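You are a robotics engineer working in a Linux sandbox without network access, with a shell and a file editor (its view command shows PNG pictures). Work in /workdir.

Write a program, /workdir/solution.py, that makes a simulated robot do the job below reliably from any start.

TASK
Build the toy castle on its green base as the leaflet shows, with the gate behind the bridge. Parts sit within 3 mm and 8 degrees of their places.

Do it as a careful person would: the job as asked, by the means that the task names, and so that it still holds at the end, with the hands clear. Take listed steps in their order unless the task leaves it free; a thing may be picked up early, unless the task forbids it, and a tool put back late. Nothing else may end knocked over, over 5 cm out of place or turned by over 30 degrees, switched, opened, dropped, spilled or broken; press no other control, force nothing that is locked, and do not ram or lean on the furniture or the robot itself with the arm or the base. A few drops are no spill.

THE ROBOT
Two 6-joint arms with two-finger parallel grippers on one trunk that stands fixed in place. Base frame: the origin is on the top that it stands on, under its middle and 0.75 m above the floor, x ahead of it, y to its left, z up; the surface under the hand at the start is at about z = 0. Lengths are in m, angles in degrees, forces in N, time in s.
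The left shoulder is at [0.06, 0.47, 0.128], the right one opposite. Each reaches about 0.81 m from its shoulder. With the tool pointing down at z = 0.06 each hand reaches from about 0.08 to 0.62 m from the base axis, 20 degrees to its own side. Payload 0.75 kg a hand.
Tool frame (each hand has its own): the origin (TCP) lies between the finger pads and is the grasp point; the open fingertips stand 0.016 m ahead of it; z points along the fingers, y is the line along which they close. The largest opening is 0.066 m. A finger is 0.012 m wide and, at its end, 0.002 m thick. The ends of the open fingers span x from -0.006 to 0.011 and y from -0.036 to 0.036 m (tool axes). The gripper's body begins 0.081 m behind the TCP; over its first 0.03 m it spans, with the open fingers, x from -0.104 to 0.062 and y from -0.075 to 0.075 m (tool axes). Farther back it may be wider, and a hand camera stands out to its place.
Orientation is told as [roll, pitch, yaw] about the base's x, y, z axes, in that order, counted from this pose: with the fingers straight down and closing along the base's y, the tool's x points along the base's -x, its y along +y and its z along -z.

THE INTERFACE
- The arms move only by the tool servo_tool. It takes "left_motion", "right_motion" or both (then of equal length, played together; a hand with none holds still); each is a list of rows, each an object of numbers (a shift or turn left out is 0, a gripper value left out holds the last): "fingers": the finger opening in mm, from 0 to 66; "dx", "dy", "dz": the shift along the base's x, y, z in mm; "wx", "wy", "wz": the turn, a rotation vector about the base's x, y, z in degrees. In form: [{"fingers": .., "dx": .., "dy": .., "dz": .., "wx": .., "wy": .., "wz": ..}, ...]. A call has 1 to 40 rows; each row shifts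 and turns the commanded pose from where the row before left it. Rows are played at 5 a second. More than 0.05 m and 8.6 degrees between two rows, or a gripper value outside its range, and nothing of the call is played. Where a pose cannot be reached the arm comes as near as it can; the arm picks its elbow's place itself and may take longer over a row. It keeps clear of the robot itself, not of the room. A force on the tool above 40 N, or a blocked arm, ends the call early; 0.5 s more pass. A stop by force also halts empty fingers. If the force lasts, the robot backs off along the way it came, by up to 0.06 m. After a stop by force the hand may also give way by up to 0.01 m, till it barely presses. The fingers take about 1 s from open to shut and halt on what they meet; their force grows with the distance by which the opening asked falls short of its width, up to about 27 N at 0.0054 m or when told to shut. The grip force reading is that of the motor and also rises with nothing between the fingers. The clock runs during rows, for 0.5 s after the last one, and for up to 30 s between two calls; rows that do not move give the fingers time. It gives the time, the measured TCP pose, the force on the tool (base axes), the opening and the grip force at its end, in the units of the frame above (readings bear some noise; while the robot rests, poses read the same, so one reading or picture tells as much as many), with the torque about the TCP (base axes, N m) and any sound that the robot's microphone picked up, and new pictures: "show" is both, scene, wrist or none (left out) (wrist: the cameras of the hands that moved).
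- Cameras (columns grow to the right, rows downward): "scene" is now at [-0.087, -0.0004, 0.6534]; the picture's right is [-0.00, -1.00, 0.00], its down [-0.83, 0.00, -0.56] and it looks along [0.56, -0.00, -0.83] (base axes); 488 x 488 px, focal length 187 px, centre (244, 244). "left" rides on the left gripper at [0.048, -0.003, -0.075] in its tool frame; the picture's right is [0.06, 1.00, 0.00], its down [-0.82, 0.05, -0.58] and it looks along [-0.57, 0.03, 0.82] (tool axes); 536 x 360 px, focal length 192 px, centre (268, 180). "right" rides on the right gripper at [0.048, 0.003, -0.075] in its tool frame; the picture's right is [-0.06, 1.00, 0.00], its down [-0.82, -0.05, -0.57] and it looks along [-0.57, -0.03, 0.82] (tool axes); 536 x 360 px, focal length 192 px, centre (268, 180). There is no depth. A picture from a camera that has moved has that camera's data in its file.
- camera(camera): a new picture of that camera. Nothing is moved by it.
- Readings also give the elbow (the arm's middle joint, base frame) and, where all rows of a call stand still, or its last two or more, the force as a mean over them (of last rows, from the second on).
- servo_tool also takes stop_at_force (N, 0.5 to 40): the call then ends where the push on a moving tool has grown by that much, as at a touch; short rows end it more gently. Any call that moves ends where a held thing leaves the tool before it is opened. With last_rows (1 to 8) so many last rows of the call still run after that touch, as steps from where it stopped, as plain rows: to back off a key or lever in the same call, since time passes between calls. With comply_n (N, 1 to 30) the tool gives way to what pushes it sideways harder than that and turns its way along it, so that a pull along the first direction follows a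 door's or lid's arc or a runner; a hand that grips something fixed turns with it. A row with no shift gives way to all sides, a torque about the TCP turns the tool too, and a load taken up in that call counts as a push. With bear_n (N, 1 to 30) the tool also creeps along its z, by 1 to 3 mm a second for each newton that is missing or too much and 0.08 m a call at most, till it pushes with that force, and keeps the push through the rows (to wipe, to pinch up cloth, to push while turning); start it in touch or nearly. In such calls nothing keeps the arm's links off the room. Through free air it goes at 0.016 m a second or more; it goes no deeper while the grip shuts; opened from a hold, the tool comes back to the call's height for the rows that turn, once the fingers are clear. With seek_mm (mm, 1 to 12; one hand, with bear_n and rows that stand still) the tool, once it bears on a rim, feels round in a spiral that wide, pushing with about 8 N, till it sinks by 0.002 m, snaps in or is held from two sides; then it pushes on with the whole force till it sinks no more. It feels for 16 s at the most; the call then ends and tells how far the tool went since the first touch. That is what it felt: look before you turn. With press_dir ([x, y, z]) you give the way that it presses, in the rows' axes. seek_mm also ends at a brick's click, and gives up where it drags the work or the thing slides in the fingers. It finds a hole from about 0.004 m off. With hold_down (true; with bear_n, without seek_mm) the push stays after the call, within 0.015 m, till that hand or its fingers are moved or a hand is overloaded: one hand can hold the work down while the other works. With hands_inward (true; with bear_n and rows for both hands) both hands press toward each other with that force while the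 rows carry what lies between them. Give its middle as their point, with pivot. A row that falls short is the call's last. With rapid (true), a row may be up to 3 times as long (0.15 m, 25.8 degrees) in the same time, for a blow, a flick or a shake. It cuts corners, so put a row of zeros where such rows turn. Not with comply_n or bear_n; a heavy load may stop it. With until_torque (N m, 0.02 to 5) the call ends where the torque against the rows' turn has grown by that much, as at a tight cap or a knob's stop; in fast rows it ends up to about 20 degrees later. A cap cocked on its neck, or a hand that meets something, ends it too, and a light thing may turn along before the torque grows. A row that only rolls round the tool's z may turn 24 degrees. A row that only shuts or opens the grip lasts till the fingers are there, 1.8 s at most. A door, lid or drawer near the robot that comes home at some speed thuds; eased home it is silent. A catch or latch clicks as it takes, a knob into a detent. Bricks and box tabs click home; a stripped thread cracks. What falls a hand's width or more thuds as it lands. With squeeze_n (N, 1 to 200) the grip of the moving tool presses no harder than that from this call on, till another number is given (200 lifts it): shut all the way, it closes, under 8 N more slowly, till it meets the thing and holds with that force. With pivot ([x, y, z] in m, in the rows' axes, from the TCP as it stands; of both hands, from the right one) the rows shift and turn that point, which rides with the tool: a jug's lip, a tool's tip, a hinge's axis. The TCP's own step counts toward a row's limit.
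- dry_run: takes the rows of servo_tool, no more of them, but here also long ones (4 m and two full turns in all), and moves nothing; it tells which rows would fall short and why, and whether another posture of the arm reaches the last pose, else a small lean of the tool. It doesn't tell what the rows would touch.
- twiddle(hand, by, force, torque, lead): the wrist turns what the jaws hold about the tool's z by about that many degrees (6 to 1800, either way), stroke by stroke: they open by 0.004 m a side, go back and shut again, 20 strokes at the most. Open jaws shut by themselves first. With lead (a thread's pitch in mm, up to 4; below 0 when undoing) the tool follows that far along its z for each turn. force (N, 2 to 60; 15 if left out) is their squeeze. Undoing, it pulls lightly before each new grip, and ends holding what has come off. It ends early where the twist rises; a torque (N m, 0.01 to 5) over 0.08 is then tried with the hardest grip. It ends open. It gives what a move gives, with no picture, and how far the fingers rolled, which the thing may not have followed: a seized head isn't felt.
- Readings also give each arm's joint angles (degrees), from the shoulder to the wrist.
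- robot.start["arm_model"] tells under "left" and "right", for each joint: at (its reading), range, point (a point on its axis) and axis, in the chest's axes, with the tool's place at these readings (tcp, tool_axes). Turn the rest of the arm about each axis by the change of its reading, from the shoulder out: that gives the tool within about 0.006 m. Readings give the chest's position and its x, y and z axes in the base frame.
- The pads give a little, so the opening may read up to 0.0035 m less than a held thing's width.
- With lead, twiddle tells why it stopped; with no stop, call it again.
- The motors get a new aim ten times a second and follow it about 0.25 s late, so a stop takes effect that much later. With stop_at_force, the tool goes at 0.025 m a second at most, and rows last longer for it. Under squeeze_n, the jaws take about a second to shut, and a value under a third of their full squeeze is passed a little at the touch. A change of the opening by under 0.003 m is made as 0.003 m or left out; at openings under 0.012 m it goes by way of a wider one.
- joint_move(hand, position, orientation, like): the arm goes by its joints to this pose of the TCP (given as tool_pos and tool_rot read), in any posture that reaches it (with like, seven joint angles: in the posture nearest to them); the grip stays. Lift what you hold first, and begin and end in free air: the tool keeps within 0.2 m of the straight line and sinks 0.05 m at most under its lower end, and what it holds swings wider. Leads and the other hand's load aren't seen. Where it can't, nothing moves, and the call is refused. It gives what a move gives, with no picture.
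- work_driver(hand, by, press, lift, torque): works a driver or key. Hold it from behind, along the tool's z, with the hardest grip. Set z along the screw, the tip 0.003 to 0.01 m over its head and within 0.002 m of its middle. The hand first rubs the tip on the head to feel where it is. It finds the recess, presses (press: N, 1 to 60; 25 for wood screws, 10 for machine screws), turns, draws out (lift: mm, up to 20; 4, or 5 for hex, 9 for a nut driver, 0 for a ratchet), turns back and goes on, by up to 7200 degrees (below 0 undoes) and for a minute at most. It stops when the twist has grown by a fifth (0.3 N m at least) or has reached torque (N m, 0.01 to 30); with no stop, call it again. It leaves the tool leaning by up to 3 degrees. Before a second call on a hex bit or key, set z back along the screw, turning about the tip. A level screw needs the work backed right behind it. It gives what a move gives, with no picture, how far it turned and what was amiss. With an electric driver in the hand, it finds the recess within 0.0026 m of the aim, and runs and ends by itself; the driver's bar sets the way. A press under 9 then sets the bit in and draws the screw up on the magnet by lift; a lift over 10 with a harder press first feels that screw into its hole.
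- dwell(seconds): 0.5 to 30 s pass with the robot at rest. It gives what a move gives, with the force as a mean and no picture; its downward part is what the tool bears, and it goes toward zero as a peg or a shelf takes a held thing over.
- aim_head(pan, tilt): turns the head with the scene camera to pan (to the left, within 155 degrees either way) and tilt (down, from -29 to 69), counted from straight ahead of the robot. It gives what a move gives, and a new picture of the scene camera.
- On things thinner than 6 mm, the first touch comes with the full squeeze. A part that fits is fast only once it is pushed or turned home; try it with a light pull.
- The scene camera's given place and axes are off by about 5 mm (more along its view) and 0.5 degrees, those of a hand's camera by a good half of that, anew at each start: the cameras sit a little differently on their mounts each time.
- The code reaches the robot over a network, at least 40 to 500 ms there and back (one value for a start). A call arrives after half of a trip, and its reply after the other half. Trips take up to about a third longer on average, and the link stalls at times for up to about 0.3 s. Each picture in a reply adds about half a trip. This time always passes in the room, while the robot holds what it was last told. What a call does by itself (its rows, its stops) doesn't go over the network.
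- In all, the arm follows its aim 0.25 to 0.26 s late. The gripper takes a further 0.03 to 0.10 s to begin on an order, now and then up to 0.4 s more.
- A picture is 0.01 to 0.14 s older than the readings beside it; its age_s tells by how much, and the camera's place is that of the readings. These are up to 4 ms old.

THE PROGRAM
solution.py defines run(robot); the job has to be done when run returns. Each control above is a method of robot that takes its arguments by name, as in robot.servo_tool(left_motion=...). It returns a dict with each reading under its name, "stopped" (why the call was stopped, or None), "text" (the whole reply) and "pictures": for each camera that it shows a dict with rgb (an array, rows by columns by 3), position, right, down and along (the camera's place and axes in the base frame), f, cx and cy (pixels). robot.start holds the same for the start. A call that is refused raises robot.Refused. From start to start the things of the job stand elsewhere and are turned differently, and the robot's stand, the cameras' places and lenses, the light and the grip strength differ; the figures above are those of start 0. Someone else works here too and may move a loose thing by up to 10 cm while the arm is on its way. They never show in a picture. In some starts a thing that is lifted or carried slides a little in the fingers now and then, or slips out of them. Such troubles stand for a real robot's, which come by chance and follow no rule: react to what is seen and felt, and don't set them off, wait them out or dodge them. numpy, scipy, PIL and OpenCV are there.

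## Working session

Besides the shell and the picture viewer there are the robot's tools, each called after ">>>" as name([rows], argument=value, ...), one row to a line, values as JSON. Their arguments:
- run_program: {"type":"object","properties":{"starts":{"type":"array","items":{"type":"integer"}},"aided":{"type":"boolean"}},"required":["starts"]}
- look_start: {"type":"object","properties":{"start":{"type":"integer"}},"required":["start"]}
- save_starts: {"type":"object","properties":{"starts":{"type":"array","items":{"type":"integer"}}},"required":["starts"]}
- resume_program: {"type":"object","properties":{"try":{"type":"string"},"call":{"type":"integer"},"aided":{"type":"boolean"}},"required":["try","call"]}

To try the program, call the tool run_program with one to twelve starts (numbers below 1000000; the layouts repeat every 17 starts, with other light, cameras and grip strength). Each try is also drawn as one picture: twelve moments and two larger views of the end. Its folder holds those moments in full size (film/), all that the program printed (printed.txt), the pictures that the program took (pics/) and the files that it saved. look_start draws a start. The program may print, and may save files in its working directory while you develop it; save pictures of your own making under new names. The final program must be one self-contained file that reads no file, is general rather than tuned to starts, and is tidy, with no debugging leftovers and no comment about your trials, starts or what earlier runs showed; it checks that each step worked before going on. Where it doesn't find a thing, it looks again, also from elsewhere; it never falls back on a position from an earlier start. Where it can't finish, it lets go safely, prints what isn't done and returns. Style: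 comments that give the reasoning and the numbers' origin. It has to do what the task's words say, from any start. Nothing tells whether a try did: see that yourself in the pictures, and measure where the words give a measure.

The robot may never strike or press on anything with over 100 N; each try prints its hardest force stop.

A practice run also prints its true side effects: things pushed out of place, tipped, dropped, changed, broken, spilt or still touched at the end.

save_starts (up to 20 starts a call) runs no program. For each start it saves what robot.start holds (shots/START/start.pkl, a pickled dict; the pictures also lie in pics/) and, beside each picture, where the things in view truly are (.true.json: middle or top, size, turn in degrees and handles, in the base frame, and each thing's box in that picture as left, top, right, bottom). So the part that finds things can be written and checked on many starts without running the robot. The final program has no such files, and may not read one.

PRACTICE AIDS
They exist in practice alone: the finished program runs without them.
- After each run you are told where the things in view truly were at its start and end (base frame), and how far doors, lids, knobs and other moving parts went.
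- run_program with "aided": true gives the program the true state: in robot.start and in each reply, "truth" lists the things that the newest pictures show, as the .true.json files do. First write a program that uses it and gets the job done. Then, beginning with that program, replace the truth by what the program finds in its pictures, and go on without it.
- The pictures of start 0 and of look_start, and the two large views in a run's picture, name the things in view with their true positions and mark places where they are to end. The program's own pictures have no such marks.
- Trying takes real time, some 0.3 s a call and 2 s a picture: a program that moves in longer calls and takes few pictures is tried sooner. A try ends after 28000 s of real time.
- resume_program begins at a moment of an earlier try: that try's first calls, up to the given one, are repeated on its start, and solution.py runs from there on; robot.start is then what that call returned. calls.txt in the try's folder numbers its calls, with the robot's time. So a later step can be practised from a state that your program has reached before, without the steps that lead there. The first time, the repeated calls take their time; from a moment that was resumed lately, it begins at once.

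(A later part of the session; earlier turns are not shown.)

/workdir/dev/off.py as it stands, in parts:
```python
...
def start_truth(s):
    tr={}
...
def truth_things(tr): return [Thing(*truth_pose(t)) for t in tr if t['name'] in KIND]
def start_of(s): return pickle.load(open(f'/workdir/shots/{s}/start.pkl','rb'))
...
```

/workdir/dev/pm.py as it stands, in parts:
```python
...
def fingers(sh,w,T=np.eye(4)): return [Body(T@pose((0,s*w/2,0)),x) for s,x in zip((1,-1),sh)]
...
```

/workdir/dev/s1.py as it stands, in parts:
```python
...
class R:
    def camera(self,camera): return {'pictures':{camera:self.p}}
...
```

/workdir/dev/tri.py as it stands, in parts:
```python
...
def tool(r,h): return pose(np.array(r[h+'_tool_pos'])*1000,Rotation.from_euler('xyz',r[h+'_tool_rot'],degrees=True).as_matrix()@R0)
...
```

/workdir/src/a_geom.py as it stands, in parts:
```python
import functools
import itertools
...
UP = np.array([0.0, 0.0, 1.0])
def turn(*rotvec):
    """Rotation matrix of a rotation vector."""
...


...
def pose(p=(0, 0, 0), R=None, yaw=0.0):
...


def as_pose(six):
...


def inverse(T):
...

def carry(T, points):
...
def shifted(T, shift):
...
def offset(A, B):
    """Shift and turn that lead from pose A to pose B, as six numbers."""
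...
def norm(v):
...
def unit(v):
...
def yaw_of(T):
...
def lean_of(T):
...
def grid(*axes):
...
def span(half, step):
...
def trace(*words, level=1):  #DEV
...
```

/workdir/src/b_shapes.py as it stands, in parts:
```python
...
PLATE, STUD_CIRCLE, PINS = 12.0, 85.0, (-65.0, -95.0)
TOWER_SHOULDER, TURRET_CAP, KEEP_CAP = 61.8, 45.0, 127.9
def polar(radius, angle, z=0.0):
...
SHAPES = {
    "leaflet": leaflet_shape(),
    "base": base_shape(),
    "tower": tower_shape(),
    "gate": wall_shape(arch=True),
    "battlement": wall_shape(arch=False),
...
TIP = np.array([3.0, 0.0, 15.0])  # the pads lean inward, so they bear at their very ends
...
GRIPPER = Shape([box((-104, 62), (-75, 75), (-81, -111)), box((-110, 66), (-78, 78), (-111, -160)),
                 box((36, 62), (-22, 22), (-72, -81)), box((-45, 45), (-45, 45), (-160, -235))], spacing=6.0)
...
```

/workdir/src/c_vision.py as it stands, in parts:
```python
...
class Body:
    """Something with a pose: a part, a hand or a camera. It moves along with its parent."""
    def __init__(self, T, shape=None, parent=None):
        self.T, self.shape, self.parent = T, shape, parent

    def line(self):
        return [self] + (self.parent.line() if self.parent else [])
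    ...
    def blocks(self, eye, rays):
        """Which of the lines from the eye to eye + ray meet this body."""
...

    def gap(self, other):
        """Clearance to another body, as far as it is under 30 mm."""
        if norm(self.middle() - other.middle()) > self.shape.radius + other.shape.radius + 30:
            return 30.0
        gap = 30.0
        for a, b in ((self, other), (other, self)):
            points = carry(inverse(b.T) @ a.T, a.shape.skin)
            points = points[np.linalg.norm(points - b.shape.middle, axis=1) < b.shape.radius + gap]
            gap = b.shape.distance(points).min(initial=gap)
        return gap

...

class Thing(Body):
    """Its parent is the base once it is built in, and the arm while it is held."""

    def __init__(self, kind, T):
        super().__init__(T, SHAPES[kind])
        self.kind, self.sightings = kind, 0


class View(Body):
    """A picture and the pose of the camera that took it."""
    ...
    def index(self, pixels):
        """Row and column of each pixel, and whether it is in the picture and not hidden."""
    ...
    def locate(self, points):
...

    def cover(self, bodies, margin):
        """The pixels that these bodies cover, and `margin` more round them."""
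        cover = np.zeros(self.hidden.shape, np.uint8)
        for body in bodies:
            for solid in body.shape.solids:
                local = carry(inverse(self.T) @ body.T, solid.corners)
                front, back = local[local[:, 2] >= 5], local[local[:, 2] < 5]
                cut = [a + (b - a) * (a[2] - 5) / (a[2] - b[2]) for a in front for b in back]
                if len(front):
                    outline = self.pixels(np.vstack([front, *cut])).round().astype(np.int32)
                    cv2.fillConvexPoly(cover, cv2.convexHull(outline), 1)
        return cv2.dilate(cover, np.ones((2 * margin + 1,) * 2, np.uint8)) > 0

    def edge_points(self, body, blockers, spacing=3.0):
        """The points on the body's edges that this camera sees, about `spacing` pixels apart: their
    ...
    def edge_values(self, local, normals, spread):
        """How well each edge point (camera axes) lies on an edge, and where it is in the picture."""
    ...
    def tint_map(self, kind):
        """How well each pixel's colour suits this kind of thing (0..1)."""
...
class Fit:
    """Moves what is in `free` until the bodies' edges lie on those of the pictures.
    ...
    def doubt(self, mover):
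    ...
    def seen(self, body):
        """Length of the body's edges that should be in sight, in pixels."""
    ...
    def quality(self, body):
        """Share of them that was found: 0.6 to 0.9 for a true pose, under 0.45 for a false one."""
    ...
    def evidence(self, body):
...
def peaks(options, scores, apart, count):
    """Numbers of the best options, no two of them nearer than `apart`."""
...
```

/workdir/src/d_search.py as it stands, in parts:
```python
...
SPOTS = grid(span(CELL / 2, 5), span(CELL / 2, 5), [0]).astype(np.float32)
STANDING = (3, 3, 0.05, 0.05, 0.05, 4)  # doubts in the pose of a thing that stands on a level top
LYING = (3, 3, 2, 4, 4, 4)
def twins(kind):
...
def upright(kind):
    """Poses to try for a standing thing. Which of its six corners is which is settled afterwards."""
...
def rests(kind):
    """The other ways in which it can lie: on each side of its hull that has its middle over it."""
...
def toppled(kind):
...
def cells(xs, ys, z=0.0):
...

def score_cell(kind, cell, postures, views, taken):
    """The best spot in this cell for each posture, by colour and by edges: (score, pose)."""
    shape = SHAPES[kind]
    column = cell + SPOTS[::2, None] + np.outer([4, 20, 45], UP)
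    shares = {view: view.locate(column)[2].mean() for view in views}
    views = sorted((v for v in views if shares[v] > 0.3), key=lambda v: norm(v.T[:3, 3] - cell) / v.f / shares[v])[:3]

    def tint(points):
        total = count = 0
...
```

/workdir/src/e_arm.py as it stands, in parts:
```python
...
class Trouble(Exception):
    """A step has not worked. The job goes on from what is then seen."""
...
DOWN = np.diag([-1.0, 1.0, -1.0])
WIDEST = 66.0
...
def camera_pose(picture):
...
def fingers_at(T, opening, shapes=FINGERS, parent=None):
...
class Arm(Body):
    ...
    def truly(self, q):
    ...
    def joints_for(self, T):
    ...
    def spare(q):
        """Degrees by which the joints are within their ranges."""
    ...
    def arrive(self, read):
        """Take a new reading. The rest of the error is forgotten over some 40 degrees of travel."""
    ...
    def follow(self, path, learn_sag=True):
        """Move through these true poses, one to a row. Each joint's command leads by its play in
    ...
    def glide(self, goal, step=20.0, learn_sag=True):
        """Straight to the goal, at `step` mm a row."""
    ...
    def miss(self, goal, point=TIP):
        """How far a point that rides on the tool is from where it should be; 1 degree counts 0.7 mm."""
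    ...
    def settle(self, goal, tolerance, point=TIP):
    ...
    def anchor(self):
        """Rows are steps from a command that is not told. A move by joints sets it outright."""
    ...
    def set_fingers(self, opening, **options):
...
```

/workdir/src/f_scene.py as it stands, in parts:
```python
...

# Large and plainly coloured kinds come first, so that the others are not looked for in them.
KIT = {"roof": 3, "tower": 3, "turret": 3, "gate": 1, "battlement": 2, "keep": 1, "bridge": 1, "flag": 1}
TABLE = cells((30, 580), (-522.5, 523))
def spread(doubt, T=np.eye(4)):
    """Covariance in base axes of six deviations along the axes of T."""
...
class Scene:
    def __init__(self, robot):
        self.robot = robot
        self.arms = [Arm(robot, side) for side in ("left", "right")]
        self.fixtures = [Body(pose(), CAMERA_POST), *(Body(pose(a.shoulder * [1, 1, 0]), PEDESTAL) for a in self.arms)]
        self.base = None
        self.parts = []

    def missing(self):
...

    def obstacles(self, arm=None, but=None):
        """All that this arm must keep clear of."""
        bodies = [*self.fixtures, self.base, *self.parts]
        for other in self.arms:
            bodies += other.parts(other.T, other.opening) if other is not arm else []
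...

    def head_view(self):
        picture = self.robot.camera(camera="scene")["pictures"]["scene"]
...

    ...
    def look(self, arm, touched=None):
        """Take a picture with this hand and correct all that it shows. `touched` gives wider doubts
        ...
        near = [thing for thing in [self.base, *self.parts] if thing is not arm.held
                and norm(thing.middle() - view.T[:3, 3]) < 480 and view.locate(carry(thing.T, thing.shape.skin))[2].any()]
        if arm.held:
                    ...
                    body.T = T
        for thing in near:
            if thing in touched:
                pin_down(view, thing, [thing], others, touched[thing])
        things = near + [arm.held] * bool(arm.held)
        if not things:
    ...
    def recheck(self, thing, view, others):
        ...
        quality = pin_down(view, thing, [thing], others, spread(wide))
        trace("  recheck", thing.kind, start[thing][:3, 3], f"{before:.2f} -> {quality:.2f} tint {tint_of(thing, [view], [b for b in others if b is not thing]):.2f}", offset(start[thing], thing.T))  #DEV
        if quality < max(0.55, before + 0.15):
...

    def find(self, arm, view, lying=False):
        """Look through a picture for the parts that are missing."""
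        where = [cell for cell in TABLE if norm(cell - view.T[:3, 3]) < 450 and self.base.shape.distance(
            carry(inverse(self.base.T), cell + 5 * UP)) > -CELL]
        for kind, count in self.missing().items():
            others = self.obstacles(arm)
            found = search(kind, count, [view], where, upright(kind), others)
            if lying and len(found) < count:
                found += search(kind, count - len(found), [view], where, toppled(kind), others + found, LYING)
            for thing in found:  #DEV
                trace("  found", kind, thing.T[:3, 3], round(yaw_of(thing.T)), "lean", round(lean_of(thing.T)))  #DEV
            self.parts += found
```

View /workdir/tmp/a.png

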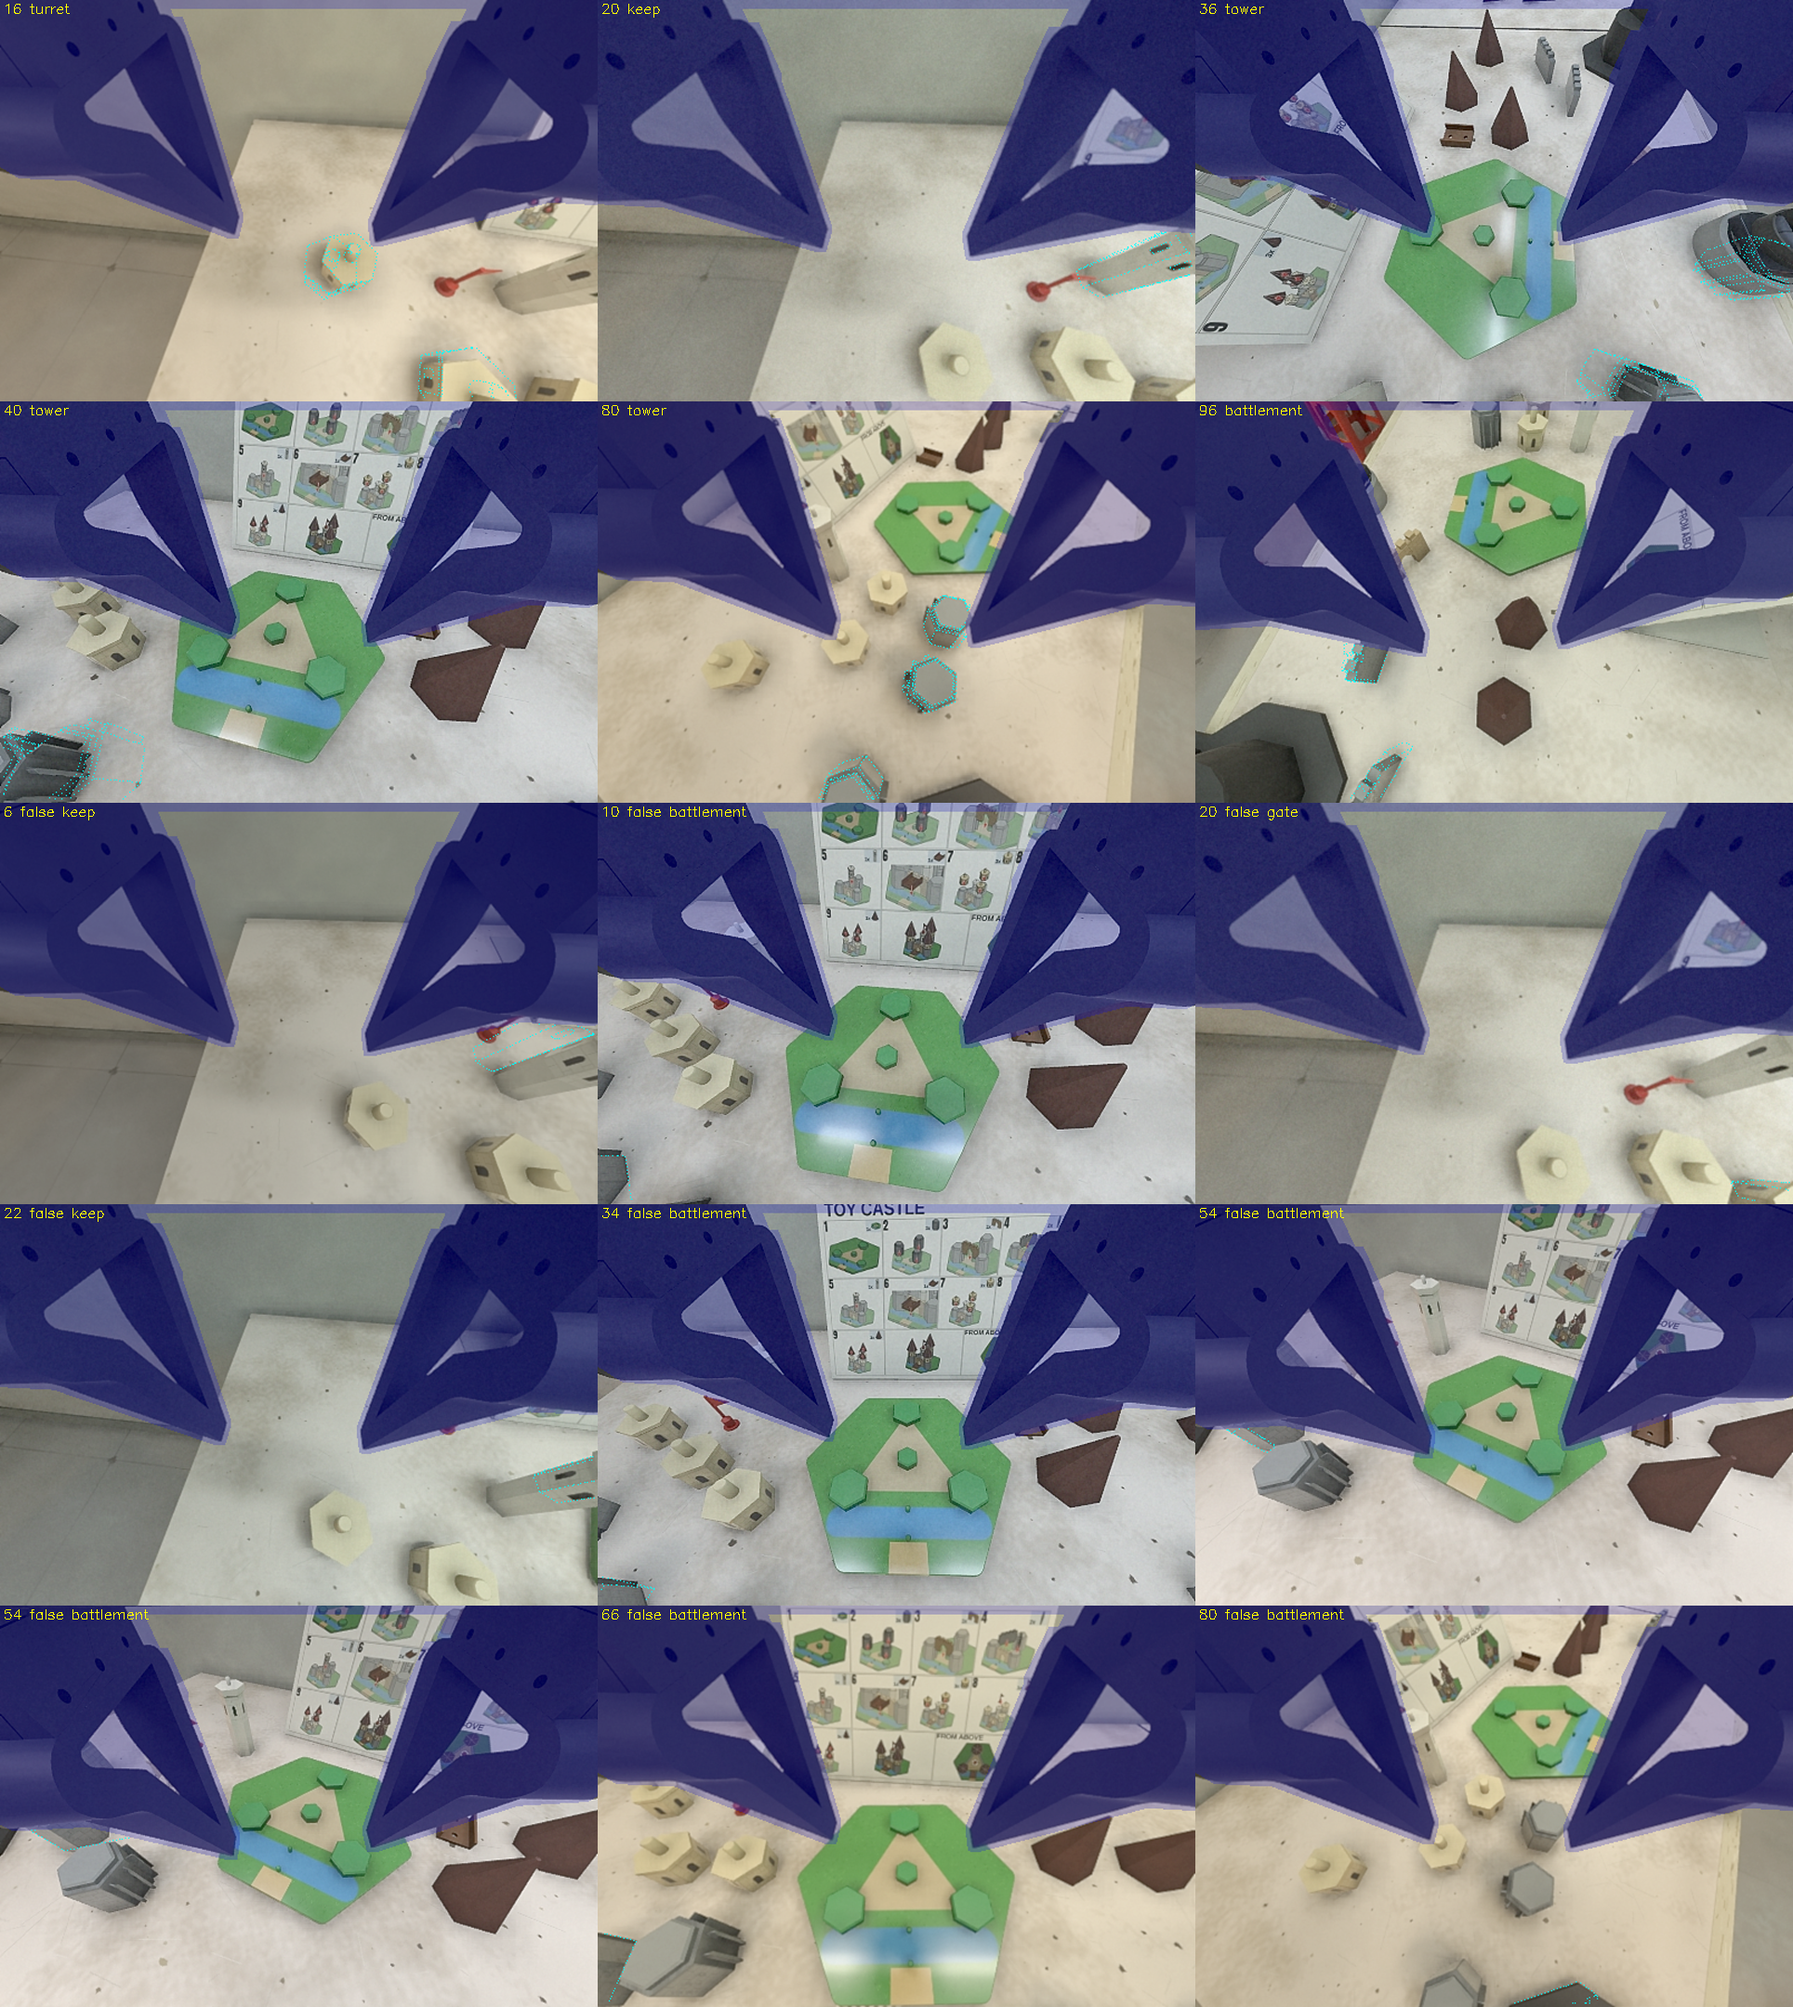

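```bash
cd /workdir; python - <<'E'
s=open('src/c_vision.py').read()
a=s.index('    def gap(self, other):'); b=s.index('class Thing(Body)')
s=s[:a]+'''    def bounds(self):
        if self.bounded is not self.T:
            corners = carry(self.T, self.shape.corners)
            self.bounded, self.box = self.T, (corners.min(0), corners.max(0))
        return self.box

    def lowest(self):
        return self.bounds()[0][2]

    def gap(self, other):
        """Clearance to another body, as far as it is under 25 mm."""
        gap = 25.0
        low = np.maximum(self.bounds()[0], other.bounds()[0]) - gap
        high = np.minimum(self.bounds()[1], other.bounds()[1]) + gap
        if (low + gap < high).all():
            for a, b in ((self, other), (other, self)):
                points = carry(a.T, a.shape.skin)
                points = points[((points > low) & (points < high)).all(1)]
                gap = b.shape.distance(carry(inverse(b.T), points)).min(initial=gap)
        return gap


'''+s[b:]
s=s.replace("self.T, self.shape, self.parent = T, shape, parent\n","self.T, self.shape, self.parent = T, shape, parent\n        self.bounded = self.box = None\n")
s=s.replace('''    def cover(self, bodies, margin):''','''    def share(self, body):
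        """How much of the body is in the picture."""
        return self.locate(carry(body.T, body.shape.skin))[2].mean()

    def cover(self, bodies, margin):''')
s=s.replace("self.kind, self.sightings = kind, 0","self.kind, self.sightings, self.votes = kind, 0, np.zeros(6)")
open('src/c_vision.py','w').write(s)

s=open('src/d_search.py').read()
a=s.index('def score_cell(')
s=s[:a]+'''def score_cell(kind, cell, postures, view, taken):
    """The best spot in this cell for each posture, by colour and by edges: (score, pose)."""
    shape, far = SHAPES[kind], norm(view.T[:3, 3] - cell)

    def tint(points):
        row, column, usable = view.locate(points)
        usable &= ~taken[row, column]
        return (view.tint_map(kind)[row, column] * usable).sum(-1, float) / (usable.sum(-1) + 0.2 * points.shape[-2])

    if tint((cell + SPOTS[::2, None] + np.outer([4, 20, 45], UP))[:, :, None]).max() < 0.3:
        return []
    found = []
    for posture in postures:
        body = Body(shifted(posture, cell), shape)
        tints = tint(carry(body.T, shape.inside[:24]) + SPOTS[:, None])
        good = np.flatnonzero(tints > 0.35)
        if len(good):
            ids, _, normals, _ = view.edge_points(body, (), 4.0)
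            points = carry(inverse(view.T) @ body.T, shape.points[ids]).astype(np.float32)
            blur = 3 if far > 350 else 5 if far > 190 else 9  # about what 5 mm look like from there
            values, row, column, usable = view.edge_values(points + (SPOTS[good] @ view.T[:3, :3])[:, None], normals, blur)
            usable &= ~taken[row, column]
            scores = (values * usable).sum(1) / (usable.sum(1) + 15) * np.sqrt(tints[good])
            found.append((scores.max(), shifted(body.T, SPOTS[good[scores.argmax()]])))
    return found


def face(thing, view, others, doubt):
    """A tower or the base has the same outline six ways round. Each picture votes for one."""
    start, tries = thing.T, []
    for k in range(6):
        thing.T = start @ pose(yaw=60 * k)
        thing.votes[k] += Fit([view], [thing], {thing: doubt}, others, (2.5, 2)).evidence(thing)
        tries.append(thing.T)
    best = thing.votes.argmax()
    thing.T, thing.votes = tries[best], np.roll(thing.votes, -best)


def tint_of(thing, view, others):
    """How well the colours suit a thing at its pose."""
    points = carry(thing.T, thing.shape.inside[:150])
    row, column, usable = view.locate(points)
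    for other in others:
        if other is not thing and other.shape is not SHAPES["base"]:  # things may lie on the base
            usable &= ~other.blocks(view.T[:3, 3], points - view.T[:3, 3])
    return view.tint_map(thing.kind)[row[usable], column[usable]].sum(dtype=float) / max(usable.sum(), 1)


def search(kind, count, view, where, postures, others, doubt=STANDING):
    """Things of this kind in the cells `where`, apart from the known `others`: (merit, thing).
    A thing that the picture's border cuts is easily mistaken, so it is left to another picture."""
    taken = view.cover([body for body in others if body.shape is not SHAPES["base"]], 1)
    guesses = [guess for cell in where for guess in score_cell(kind, cell, postures, view, taken)]
    guesses = sorted((guess for guess in guesses if guess[0] > 0.2), key=lambda guess: -guess[0])[:300]
    guesses = [(score, T) for score, T in guesses if view.share(Body(T, SHAPES[kind])) > 0.7]
    marks = np.array([[*carry(T, SHAPES[kind].middle), *(25 * T[:3, 2])] for _, T in guesses])
    found = []
    for k in peaks(marks, [score for score, _ in guesses], 10, 2 * count + 4):
        thing = Thing(kind, guesses[k][1])
        fit = Fit([view], [thing], {thing: doubt}, others, (6, 4, 2.5, 2))
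        if kind in ("tower", "base") and fit.quality(thing) > 0.35:
            face(thing, view, others, doubt)
            fit = Fit([view], [thing], {thing: doubt}, others, (3, 2))
        tint = tint_of(thing, view, others)
        trace("   cand", kind, round(guesses[k][0], 2), thing.T[:3, 3].round(), round(yaw_of(thing.T)), round(lean_of(thing.T)), f"q {fit.quality(thing):.2f} seen {fit.seen(thing):.0f} tint {tint:.2f}", level=3)  #DEV
        if fit.quality(thing) > 0.57 and fit.seen(thing) > 70 and tint > 0.55:
            found.append((fit.evidence(thing) * tint, thing))
    return sorted(found, key=lambda pair: -pair[0])
'''
open('src/d_search.py','w').write(s)

s=open('src/f_scene.py').read()
s=s.replace("and view.locate(carry(thing.T, thing.shape.skin))[2].any()]","and view.share(thing) > 0]")
s=s.replace("tint_of(thing, [view], [b for b in others if b is not thing])","tint_of(thing, view, others)")
s=s.replace('''        for thing in near:
            if fit.seen(thing) > 70 and fit.quality(thing) > 0.5:''','''        for thing in near:
            if thing.kind == "tower" and not thing.parent and np.ptp(np.sort(thing.votes)[-2:]) < 120:
                face(thing, view, others, self.doubt(thing))
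            if fit.seen(thing) > 70 and fit.quality(thing) > 0.5:''')
a=s.index('    def find(self')
s=s[:a]+'''    def find(self, arm, view, lying=False):
        """Look through a picture for the parts that are missing."""
        where, others, found = [cell for cell in TABLE if norm(cell - view.T[:3, 3]) < 450], self.obstacles(arm), []
        for kind, count in self.missing().items():
            found += search(kind, count, view, where, upright(kind), others)
            if lying:
                found += search(kind, count, view, where, toppled(kind), others, LYING)
        for _, thing in sorted(found, key=lambda pair: -pair[0]):
            if thing.kind in self.missing() and all(thing.gap(other) > -3 for other in self.obstacles(arm)):
                trace("  found", thing.kind, thing.T[:3, 3], round(yaw_of(thing.T)), "lean", round(lean_of(thing.T)), round(_))  #DEV
                self.parts.append(thing)

    def find_base(self):
        """The base and the leaflet, from the head's camera. Built-in parts move with the base."""
        view = self.head_view()
        found = search("base", 1, view, cells((140, 530), (-192.5, 193)), upright("base"), ())
        if not found:
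            raise Trouble("the base is not to be seen")
        base = found[0][1]
        if self.base is None:
            self.base = base
        motion = base.T @ inverse(self.base.T)
        for thing in [self.base, *self.parts]:
            if self.base in thing.line():
                thing.T = motion @ thing.T
        leaflets = search("leaflet", 1, view, cells((415, 640), (-220, 220)), upright("leaflet"), [base])
        self.leaflet = leaflets[0][1] if leaflets else self.leaflet
        trace("base", base.T[:3, 3], yaw_of(base.T), "leaflet", self.leaflet and self.leaflet.T[:3, 3])  #DEV
'''
s=s.replace("self.base = None\n","self.base = self.leaflet = None\n").replace("bodies = [*self.fixtures, self.base, *self.parts]","bodies = [*self.fixtures, self.leaflet, self.base, *self.parts]")
s=s.replace("# Large and plainly coloured kinds come first, so that the others are not looked for in them.\n","")
open('src/f_scene.py','w').write(s)
E
cat > src/g_plan.py <<'E'
from f_scene import *  #DEV


# ---------------------------------------------------------------------------------------------
# Planning: which hand takes which part how, and by which way it goes.
# ---------------------------------------------------------------------------------------------

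Grip = collections.namedtuple("Grip", "T width back cost")  # T: the tool in the part's frame
Move = collections.namedtuple("Move", "cost arm part grip goal")

X, Y = np.eye(3)[:2]
FLATS = [polar(1, angle) for angle in (30, 90, 150)]

# Where the fingertips bear, the directions in which they may close, the width there and a cost.
# They bear near the middle of the weight and low enough for a cap to fit between the fingers.
# The costly holds are for parts that have fallen over.
HOLDS = {
    "tower": [((0, 0, 40), [Y], 52.1, 0), ((0, 0, 65.5), FLATS, 44.75, 6)],
    "gate": [((0, 0, 41), [Y], 11.8, 0), ((30, 0, 30), [Y], 11.8, 5), ((-30, 0, 30), [Y], 11.8, 5),
             ((30.4, 0, 29), [UP], 58, 5), ((-30.4, 0, 29), [UP], 58, 5)],
    "battlement": [((0, 0, 36), [Y], 11.8, 0), ((30, 0, 30), [Y], 11.8, 5), ((-30, 0, 30), [Y], 11.8, 5),
                   ((30.4, 0, 29), [UP], 58, 5), ((-30.4, 0, 29), [UP], 58, 5)],
    "keep": [((0, 0, 84), FLATS, 34.2, 0)],
    "bridge": [((0, 0, 9.5), [Y], 43.6, 0)],
    "turret": [((0, 0, 16), FLATS, 52.2, 0)],
    "flag": [((0, 0, 11), [polar(1, angle) for angle in (70, 90, 110)], 14.5, 0)],
    "roof": [((0, 0, 28), FLATS, 51.6, 0)],
}
WIDER, RELEASE = 24.0, 14.0  # the fingers open by this much more than the part is wide, to take and to leave it
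MARGIN = 16.0                # clearance on the way, where the arm trails its command by some mm
JOINT_STEPS = np.array([3.5, 3.0, 4.0, 7.0, 6.0, 7.5])  # degrees a row: about 0.17 m/s at full stretch


@functools.cache
def grips(kind):
    """Each hold, with the hand turned about the closing direction and either way round."""
    part, found = Body(np.eye(4), SHAPES[kind]), []
    for point, directions, width, cost in HOLDS[kind]:
        for closing, flip, pitch in itertools.product(directions, (1, -1), np.arange(-180, 180, 7.5)):
            ahead = -UP if abs(closing[2]) < 0.5 else Y
            R = np.c_[np.cross(flip * closing, ahead), flip * closing, ahead] @ turn(0, pitch, 0)
            T = pose(point - R @ TIP, R)
            if part.gap(Body(T, GRIPPER)) > 6 and min(map(part.gap, fingers_at(T, width))) > -1:
                back = TIP[2] - carry(inverse(T), part.shape.corners)[:, 2].min() + 20
                found.append(Grip(T, width, max(back, 55), cost))
    return found


def backed(T, distance):
    return T @ pose((0, 0, -distance))


def clearance(bodies, obstacles):
    return min(min([body.lowest(), *map(body.gap, obstacles)]) for body in bodies)


def strain(arm, kind, tool, rise, back):
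    """The cost of working at this tool pose, and of leaving it upward and backward, obstacles aside."""
    if tool[2, 2] > -0.45:
        return np.inf
    # Leaning away from its camera, the hand sees the part's side and what is under it.
    pitch, roll = np.degrees(np.arcsin(-tool[2, :2]))
    cost = ((pitch - (8 if kind in ("gate", "battlement") else 20)) / 25) ** 2 + abs(roll) / 30
    for T in (tool, shifted(tool, rise * UP), backed(tool, back)):
        q = arm.joints_for(T)
        if arm.spare(q) < 3:
            return np.inf
        cost += 2 * np.exp(-arm.spare(q) / 10) + (q[3] / 120) ** 2
    return cost


def crowding(arm, tool, opening, rise, back, obstacles):
    """The cost of what stands near the hand there."""
    least = np.inf
    for T in (tool, backed(tool, back / 2), backed(tool, back), shifted(tool, min(rise, 30) * UP), shifted(tool, rise * UP)):
        bodies = arm.parts(T, min(opening, WIDEST))
        # The fingertips come near the table and the base's plate on purpose.
        least = min(least, clearance(bodies, obstacles), clearance(bodies[::3], ()) - 4)
        if least < 3:
            return np.inf
    return 4 * max(0, 1 - least / 14) ** 2


def cheapest_move(scene, parts, goals, rise, penalties):
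    """The best way to bring one of these parts to one of these poses in one go, or None. The dear
    checks of clearance are only made for moves that may still be the best."""
    kind, options = parts[0].kind, []
    for arm, (k, grip) in itertools.product(scene.arms, enumerate(grips(kind))):
        takes = [(strain(arm, kind, part.T @ grip.T, 30, grip.back) + penalties[part, arm, k], part) for part in parts]
        if min(cost for cost, _ in takes) < np.inf:
            puts = [(strain(arm, kind, goal @ grip.T, rise, grip.back), n) for n, goal in enumerate(goals)]
            options += [(grip.cost + a + b, arm, k, part, n) for a, part in takes for b, n in puts if a + b < np.inf]

    @functools.cache
    def crowded(arm, k, part, n):
        grip, obstacles = grips(kind)[k], [body for body in scene.standing() if body is not part]
        if n is None:
            return crowding(arm, part.T @ grip.T, grip.width + WIDER, 30, grip.back, obstacles)
        return crowding(arm, goals[n] @ grip.T, grip.width + RELEASE, rise, grip.back, obstacles)

    best = None
    for cost, arm, k, part, n in sorted(options, key=lambda option: option[0]):
        if best and cost >= best.cost:
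            break
        cost += crowded(arm, k, part, n)
        cost += crowded(arm, k, part, None) if cost < np.inf else 0
        if cost < (best.cost if best else np.inf):
            best = Move(cost, arm, part, k, goals[n])
    return best


def free_spots(scene, part):
    """Places on the table with room for a part and a hand, the nearest first."""
    spots = grid(np.arange(110, 471, 30), span(450, 30), [0])
    room = np.full(len(spots), 60.0)
    for body in scene.standing():
        for height in (5, 45) if body is not part else ():
            room = np.minimum(room, body.shape.distance(carry(inverse(body.T), spots + height * UP)))
    costs = np.linalg.norm(spots - part.middle(), axis=1) - 4 * room
    return spots[[k for k in np.argsort(costs) if room[k] > 42]]


def turns_needed(kind, T):
    """How often a part must be set down before it stands: a grip must suit both ways of lying."""
    def suit(T):
        return {k for k, grip in enumerate(grips(kind)) if (T @ grip.T)[2, 2] < -0.45
                and clearance([Body(T @ grip.T, GRIPPER), *fingers_at(T @ grip.T, WIDEST)], ()) > 3}

    return 0 if lean_of(T) < 20 else 1 if suit(T) & suit(np.eye(4)) else 2


def detour(scene, parts, goals, rise, penalties):
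    """Where no one move will do: set a part down so that one will, or at least nearer to upright."""
    part = min(parts, key=lambda part: lean_of(part.T) // 20 + sum(v for (p, *_), v in penalties.items() if p is part) / 10)
    start, needed, moves = part.T, turns_needed(part.kind, part.T), []
    postures = [np.eye(4)] if needed < 2 else [T for T in rests(part.kind) if turns_needed(part.kind, T) < 2]
    spots = free_spots(scene, part)
    for spot in spots[peaks(spots, -np.arange(len(spots)), 55, 40)]:
        stays = [pose(spot, yaw=yaw) @ posture for posture in postures for yaw in range(0, 360, 30)]
        stays = [T for T in stays if min(Body(T, part.shape).gap(b) for b in scene.standing() if b is not part) > 18]
        onward = []
        for T in stays:
            part.T = T
            move = None if needed else cheapest_move(scene, [part], goals, rise, collections.defaultdict(float))
            onward += [(move.cost if move else 0, T)] if move or needed else []
        part.T = start
        for cost, T in sorted(onward, key=lambda pair: pair[0]):
            if move := cheapest_move(scene, [part], [T], 30, penalties):
                moves.append(move._replace(cost=move.cost + cost))
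        if len(moves) >= 4:
            break
    return min(moves, key=lambda move: move.cost, default=None)


def raised(arm, T, height):
    """This pose lifted to a height, and drawn toward the shoulder as far as the reach demands."""
    T = shifted(T, max(0, height - T[2, 3]) * UP)
    inward = unit((arm.shoulder - T[:3, 3]) * [1, 1, 0])
    options = [shifted(T, pull * inward) for pull in range(0, 150, 15)]
    return next((option for option in options if arm.spare(arm.joints_for(option)) > 3), None)


def route(arm, goal, obstacles):
    """A way to the goal by straight lines in the joints, no higher than need be. Near its ends,
    where the hand is close to things on purpose, it only has to draw away from them."""
    def gaps(T):
        bodies = arm.parts(T, arm.opening)
        if arm.held:
            bodies.append(Body(T @ inverse(arm.T) @ arm.held.T, arm.held.shape))
        return np.array([min(body.lowest() for body in bodies), *(min(map(other.gap, bodies)) for other in obstacles)])

    def sweep(corners):
        qs, path = [arm.q, *map(arm.joints_for, corners)], []
        for a, b in zip(qs, qs[1:]):
            count = int(np.ceil((np.abs(b - a) / JOINT_STEPS).max()))
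            path += [arm.truly(a + (b - a) * (k + 1) / count) for k in range(count)]
        return path or [goal]

    def is_clear(T):
        needs = [end_gaps + 0.15 * norm(T[:3, 3] - end[:3, 3]) - 2 for end, end_gaps in ends]
        return (gaps(T) >= np.minimum(MARGIN, np.minimum(*needs))).all()

    ends, rng = [(T, gaps(T)) for T in (arm.T, goal)], np.random.default_rng(0)
    ways = [[]] + [[raised(arm, T, height) for T in (arm.T, goal)] for height in min(arm.T[2, 3], goal[2, 3]) + np.arange(25, 300, 25)]
    for _ in range(40):
        height, middle = rng.uniform(120, 330), arm.truly((arm.q + arm.joints_for(goal)) / 2)
        ways.append([raised(arm, T, height) for T in (arm.T, shifted(middle, rng.normal(0, 80, 3) * [1, 1, 0]), goal)])
    for corners in ways:
        if all(corner is not None for corner in corners):
            path = sweep([*corners, goal])
            if all(is_clear(path[k]) for k in rng.permutation(len(path))):
                return path
    raise Trouble(f"the {arm.side} arm finds no clear way")
E
cat > src/h_job.py <<'E'
from g_plan import *  #DEV


# ---------------------------------------------------------------------------------------------
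# The job.
# ---------------------------------------------------------------------------------------------

class Place:
    """Where a part belongs, in the base's frame, and the heights over that at which it has to find
    a peg or a slot. `on` are the places that hold it."""

    def __init__(self, kind, T, entries, on=()):
        self.kind, self.T, self.entries, self.on = kind, T, entries, on
        self.part = None


def leaflet_steps():
    """The leaflet's steps 2 to 9. Within a step, what is farthest from the hand goes in first."""
    def storey(kind, height, entry, under):
        return {a: Place(kind, pose(polar(STUD_CIRCLE, a, height), yaw=a + 180), [entry], under and [under[a]])
                for a in (0, 240, 120)}

    def wall(kind, a, b):
        return Place(kind, pose((towers[a].T[:3, 3] + towers[b].T[:3, 3]) / 2, yaw=(a + b) / 2 + 90),
                     [TOWER_SHOULDER, 55.3], [towers[a], towers[b]])

    towers = storey("tower", PLATE, 12.1, ())
    turrets = storey("turret", PLATE + TOWER_SHOULDER, 8.2, towers)
    roofs = storey("roof", PLATE + TOWER_SHOULDER + TURRET_CAP, 24, turrets)
    keep = Place("keep", pose((0, 0, PLATE)), [14.2])
    return [*towers.values(), wall("gate", 120, 240), wall("battlement", 240, 0), wall("battlement", 0, 120), keep,
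            Place("bridge", pose((np.mean(PINS), 0, PLATE)), [10]), *turrets.values(),
            Place("flag", pose((0, 0, PLATE + KEEP_CAP), yaw=-90), [12.1], [keep]), roofs[120], roofs[0], roofs[240]]


# Views of the table for the left hand, mirrored for the right: x, y, heading and pitch. They are
# high enough to pass over any part, and turn the wrist enough to tell its joints' zeros apart.
VIEWPOINTS = [(300, 110, -60, 10), (220, 120, 5, 0), (400, 230, -10, 0), (260, 290, 40, -10),
              (140, 220, -20, -10), (330, 400, -100, -5), (290, 250, -140, 5)]
SQUEEZE = 20.0  # N: many times a part's weight, and far from harming it


def hand_pose(arm, x, y, z, heading=0, pitch=0):
    return pose((x, arm.sign * y, z), turn(0, 0, arm.sign * heading) @ turn(0, -pitch, 0) @ DOWN)


class Job:
    def __init__(self, robot):
        self.scene, self.places = Scene(robot), leaflet_steps()
        self.penalties = collections.defaultdict(float)
        self.arms = self.scene.arms

    # Getting about

    def travel(self, arm, goal):
        for other in self.arms:
            if other is not arm:
                self.park(other)
        arm.follow(route(arm, goal, self.scene.obstacles(arm)))

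    def park(self, arm):
        home = hand_pose(arm, 250, 420, 270)
        if norm(offset(arm.T, home)) > 40:
            arm.follow(route(arm, home, self.scene.obstacles(arm)))
            arm.anchor()

    # Looking

    def survey(self):
        """Both hands go over their halves of the table. That also teaches them their flaws."""
        for arm in self.arms:
            for x, y, heading, pitch in VIEWPOINTS:
                self.travel(arm, hand_pose(arm, x, y, 235, heading, pitch))
                self.scene.find(arm, self.scene.look(arm)[0])

    # Places

    def error(self, place, part):
        """How far a part is from this place: mm and degrees."""
        goal = self.scene.base.T @ place.T
        errors = [offset(goal @ twin, part.T) for twin in twins(part.kind)]
        return norm(errors[0][:3]), min(norm(error[3:]) for error in errors)

    def seat(self, place):
        """The pose to aim at. Pegs and slots have about 1 mm of play, so it follows the parts that
        hold it, as far as it must. Towers go a little outward to make room for the walls."""
        T = self.scene.base.T @ place.T
        under = [holder.part.T for holder in place.on]
        if place.kind == "tower":
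            return T @ pose((-0.5, 0, 0))
        if len(under) == 2:
            slots = [min((carry(tower, polar(29, a)) for a in (-30, 30)), key=lambda p: norm(p - T[:3, 3])) for tower in under]
            along = (slots[0] - slots[1]) * np.sign((slots[0] - slots[1]) @ T[:3, 0])
            return pose([*((slots[0] + slots[1]) / 2)[:2], T[2, 3]], yaw=np.degrees(np.arctan2(along[1], along[0])))
        if under:
            aside = (under[0][:3, 3] - T[:3, 3]) * [1, 1, 0]
            twist = offset(T, under[0])[5] / 2 if place.kind == "turret" else 0
            return shifted(T, aside - unit(aside) * min(norm(aside), 0.4)) @ pose(yaw=twist)
        return T

    # Handling

    def take(self, move):
        arm, part, grip = move.arm, move.part, grips(move.part.kind)[move.grip]
        expected = part.T
        self.travel(arm, backed(part.T @ grip.T, grip.back))
        arm.set_fingers(grip.width + WIDER)
        for distance in (grip.back, 0):
            arm.glide(backed(part.T @ grip.T, distance), 15)
            _, fit = self.scene.look(arm)
            if self.scene.missing() or norm(offset(expected, part.T)) > 12 or fit.quality(part) < 0.4:
                raise Trouble(f"things are not where they were, near the {part.kind}")
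        arm.settle(part.T @ grip.T, 1.2)
        trace(" grasp error", offset(arm.T, part.T @ grip.T))  #DEV
        arm.set_fingers(0, squeeze_n=SQUEEZE)
        trace(" closed", arm.opening, grip.width, arm.squeeze)  #DEV
        if not -4.5 < arm.opening - grip.width < 2.5:
            raise Trouble(f"the fingers have not shut on the {part.kind} as they should")
        # The pads have centred and squared it; along them it is where it was seen.
        off = offset(np.eye(4), inverse(arm.T) @ part.T @ grip.T) * [1, 0, 1, 0, 1, part.kind == "flag"]
        part.T, part.parent, arm.held = arm.T @ as_pose(off) @ inverse(grip.T), arm, part
        arm.glide(shifted(arm.T, 30 * UP), 10)

    def put(self, arm, seat, entries):
        """Lower the held part to the pose that seat() gives, and let go of it there."""
        part, scene = arm.held, self.scene

        def above(height):
            return shifted(seat(), height * UP) @ inverse(part.T) @ arm.T

        def foot():
            return carry(inverse(arm.T), part.T[:3, 3])

        fine = 0.5 if len(entries) == 2 else 0.8
        self.travel(arm, above(entries[0] + 25))
        scene.look(arm)
        for attempt in range(5):
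            arm.glide(above(entries[0] + 5), 10)
            for _ in range(3):
                arm.settle(above(entries[0] + 5), fine, foot())
                scene.look(arm)
                trace(" hover error", offset(part.T, shifted(seat(), (entries[0] + 5) * UP)))  #DEV
                if arm.miss(above(entries[0] + 5), foot()) < 3 * fine:
                    break
            arm.settle(above(entries[0] + 5), fine, foot())
            trace(" entry error", offset(part.T, shifted(seat(), (entries[0] + 5) * UP)))  #DEV
            for height in [entry - 5 for entry in entries if entry > 20] + [0]:
                goal = above(height)
                arm.glide(goal, 5, learn_sag=False)
                trace(" down to", height, "left", offset(arm.T, goal))  #DEV
                if arm.T[2, 3] - goal[2, 3] > 3:
                    break
            else:
                scene.look(arm, {scene.base: spread((2, 2, 0.02, 0.02, 0.02, 1))})
                trace(" seated error", offset(part.T, seat()))  #DEV
                if abs(offset(part.T, seat())[2]) < 3:
                    break
            arm.glide(above(entries[0] + 8), 10)
            scene.look(arm, {scene.base: spread((2, 2, 0.02, 0.02, 0.02, 1))})
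        else:
            raise Trouble(f"the {part.kind} does not go in")
        back = TIP[2] - carry(inverse(arm.T) @ part.T, part.shape.corners)[:, 2].min() + 20
        arm.set_fingers(arm.opening + RELEASE + 1)
        part.parent = arm.held = None
        # It drops the last bit and stands level.
        goal = seat()
        part.T = pose([*part.T[:2, 3], goal[2, 3]], turn(0, 0, offset(goal, part.T)[5]) @ goal[:3, :3])
        arm.glide(backed(arm.T, max(back, 55)), 15)

    def fill(self, place):
        """One move toward filling this place."""
        scene = self.scene
        parts = [part for part in scene.parts if part.kind == place.kind and not part.parent]
        goals, rise = [self.seat(place) @ twin for twin in twins(place.kind)], place.entries[0] + 25
        move = cheapest_move(scene, parts, goals, rise, self.penalties)
        direct = move is not None
        move = move or detour(scene, parts, goals, rise, self.penalties)
        if not move:
            raise Trouble(f"no way is found to take a {place.kind}")
        arm, part = move.arm, move.part
        trace("MOVE", place.kind, arm.side, "direct" if direct else "detour", f"cost {move.cost:.1f}", "from", part.T[:3, 3], "to", move.goal[:3, 3], "pitch", np.degrees(np.arcsin(-(move.goal @ grips(part.kind)[move.grip].T)[2, :2])))  #DEV
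        twin = inverse(self.seat(place)) @ move.goal
        self.penalties[part, arm, move.grip] += 2
        self.take(move)
        if direct:
            self.put(arm, lambda: self.seat(place) @ twin, place.entries)
            part.parent, place.part = scene.base, part
            scene.look(arm, {part: spread((1.5, 1.5, 1, 1, 1, 3))})
            trace("PLACED", place.kind, np.array(self.error(place, part)))  #DEV
        else:
            self.put(arm, lambda: move.goal, [0])
            scene.look(arm, {part: spread((2, 2, 0.02, 0.02, 0.02, 3))})

    def build(self):
        for arm in self.arms:
            arm.anchor()
        for arm in self.arms:
            self.park(arm)
        self.scene.find_base()
        self.survey()
        trace("missing", self.scene.missing(), [(p.kind, p.sightings) for p in self.scene.parts])  #DEV
        for place in self.places:
            while not place.part:
                self.fill(place)
        for arm in self.arms:
            self.park(arm)


def run(robot):
    Job(robot).build()
E
python - <<'E'
s=open('/workdir/src/a_geom.py').read()
s=s.replace("import functools","import collections\nimport functools")
open('/workdir/src/a_geom.py','w').write(s)
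s=open('/workdir/src/f_scene.py').read()
a=s.index('    def obstacles('); b=s.index('    def head_view')
s=s[:a]+'''    def standing(self):
        """All that is there, but for the arms and what they hold."""
        bodies = [*self.fixtures, self.leaflet, self.base, *self.parts]
        return [body for body in bodies if body and body.parent not in self.arms]

    def obstacles(self, arm):
        """All that this arm must keep clear of."""
        other = self.arms[arm is self.arms[0]]
        return self.standing() + other.parts(other.T, other.opening)

'''+s[b:]
open('/workdir/src/f_scene.py','w').write(s)
E
cat > dev/p1.py <<'E'
"""dry planning on the true layouts"""
import sys; sys.path.insert(0,'/workdir/dev')
import os; os.environ['TRACE']='0'
from off import *
class R: pass
def job_of(s):
    r=R(); r.start=start_of(s); J=Job(r); S=J.scene; TT=truth_things(start_truth(s))
    S.base=[t for t in TT if t.kind=='base'][0]; S.parts=[t for t in TT if t is not S.base]
    v=View(r.start['pictures']['scene'],camera_pose(r.start['pictures']['scene']))
    l=search('leaflet',1,v,cells((415,640),(-220,220)),upright('leaflet'),[S.base]); S.leaflet=l[0][1] if l else Thing('leaflet',pose((530,0,0)))
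    for a in S.arms: jump(a,hand_pose(a,250,420,270))
    return J
def jump(a,T): a.arrive(T)
if __name__=='__main__':
  for s in map(int,sys.argv[1:]):
    J=job_of(s); S=J.scene; out=[]
    cov=[0]*len(S.parts)
    for a in S.arms:
        for x,y,h,p in VIEWPOINTS:
            T=hand_pose(a,x,y,235,h,p); assert a.spare(a.joints_for(T))>5,(x,y,a.joints_for(T))
            v=View(J.scene.robot.start['pictures'][a.side],T@a.mount); v.hidden|=v.cover(fingers_at(T,66),3)
            for k,t in enumerate(S.parts): cov[k]+=v.share(t)>0.8 and norm(t.middle()-v.T[:3,3])<430
    print('START',s,'cover',[(t.kind,t.T[:2,3].round().tolist(),int(c)) for t,c in zip(S.parts,cov) if c<2])
    for place in J.places:
        for it in range(3):
            t0=time.time()
            parts=[p for p in S.parts if p.kind==place.kind and not p.parent]
            if not parts: print('  none',place.kind); break
            goals=[J.seat(place)@tw for tw in twins(place.kind)]; rise=place.entries[0]+25
            m=cheapest_move(S,parts,goals,rise,J.penalties); direct=m is not None
            m=m or detour(S,parts,goals,rise,J.penalties)
            if not m: print('  FAIL',place.kind); place.part=parts[0]; parts[0].T=J.seat(place); parts[0].parent=S.base; break
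            t1=time.time(); a=m.arm; g=grips(place.kind)[m.grip]; part=m.part
            for o in S.arms:
                if o is not a: jump(o,hand_pose(o,250,420,270))
            try:
                p1=route(a,backed(part.T@g.T,g.back),S.obstacles(a)); jump(a,part.T@g.T); a.opening=g.width; a.held=part; part.parent=a; jump(a,shifted(a.T,30*UP))
                p2=route(a,shifted(m.goal,(rise if direct else 25)*UP)@g.T,S.obstacles(a))
            except Trouble as e: print('  ',e); p1=p2=[a.T]
            a.held=None; part.T=m.goal; part.parent=None; jump(a,backed(m.goal@g.T,g.back))
            out.append(f"{place.kind[:4]}{'' if direct else '~'}/{a.side[0]} c{m.cost:.1f} p{np.degrees(np.arcsin(-(m.goal@g.T)[2,0])):.0f} n{len(p1)},{len(p2)} z{max(T[2,3] for T in p2):.0f} t{t1-t0:.1f},{time.time()-t1:.1f}")
            if direct: part.parent=S.base; place.part=part; break
    print(' | '.join(out))
E
time python dev/p1.py 1 3
```

```text
START 1 cover [('roof', [448.0, -309.0], 1)]
   the left arm finds no clear way
   the right arm finds no clear way
   the left arm finds no clear way
  FAIL roof
towe/l c1.0 p22 n16,27 z168 t0.4,0.2 | towe/l c2.1 p15 n24,32 z199 t0.1,0.2 | towe/l c0.5 p15 n23,10 z105 t0.1,0.1 | gate/r c0.3 p7 n13,16 z161 t0.4,0.1 | batt/r c0.5 p7 n19,21 z163 t0.4,0.1 | batt~/r c12.5 p-38 n26,35 z132 t13.2,0.2 | batt/l c2.3 p22 n26,15 z159 t0.1,0.2 | keep/l c0.2 p15 n1,1 z129 t0.3,0.7 | brid~/r c5.2 p7 n16,21 z54 t2.8,0.1 | brid/r c2.9 p22 n1,1 z55 t0.2,0.8 | turr/l c2.6 p30 n19,32 z185 t0.7,0.2 | turr/l c2.5 p30 n15,33 z235 t0.4,0.2 | turr/l c0.6 p15 n31,18 z138 t0.3,0.2 | flag/l c2.0 p15 n14,14 z203 t0.2,0.1 | roof~/r c10.9 p22 n15,22 z93 t3.9,0.1 | roof/l c10.2 p-22 n1,1 z270 t0.2,0.7 | roof/r c0.2 p15 n16,18 z211 t0.1,0.1
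START 3 cover []
   the left arm finds no clear way
   the right arm finds no clear way
   the left arm finds no clear way
towe/l c0.7 p22 n21,39 z310 t0.2,0.3 | towe/l c1.2 p15 n25,29 z169 t0.1,0.2 | towe/l c2.2 p22 n29,23 z110 t0.1,0.2 | gate/r c0.3 p7 n17,14 z156 t0.1,0.1 | batt/r c0.4 p7 n18,20 z170 t0.2,0.1 | batt~/r c13.4 p-30 n26,35 z130 t14.0,0.2 | batt/l c2.3 p22 n26,16 z160 t0.1,0.2 | keep/l c0.2 p15 n1,1 z129 t0.2,0.9 | brid/r c3.4 p22 n1,1 z55 t0.2,1.0 | turr/l c2.2 p30 n18,19 z137 t0.7,0.2 | turr/l c1.5 p22 n19,33 z218 t0.5,0.2 | turr/l c0.7 p15 n34,20 z138 t0.4,0.2 | flag/l c1.8 p15 n14,9 z203 t0.2,0.1 | roof~/r c1.0 p15 n14,12 z119 t9.1,0.1 | roof/l c0.7 p22 n23,21 z231 t0.1,0.3 | roof~/r c4.1 p15 n14,12 z73 t18.4,0.1 | roof/l c3.8 p15 n1,1 z73 t0.1,0.5 | roof/r c0.2 p15 n18,24 z211 t0.1,0.2
real	1m49.765s
user	1m48.100s
sys	0m0.262s
```

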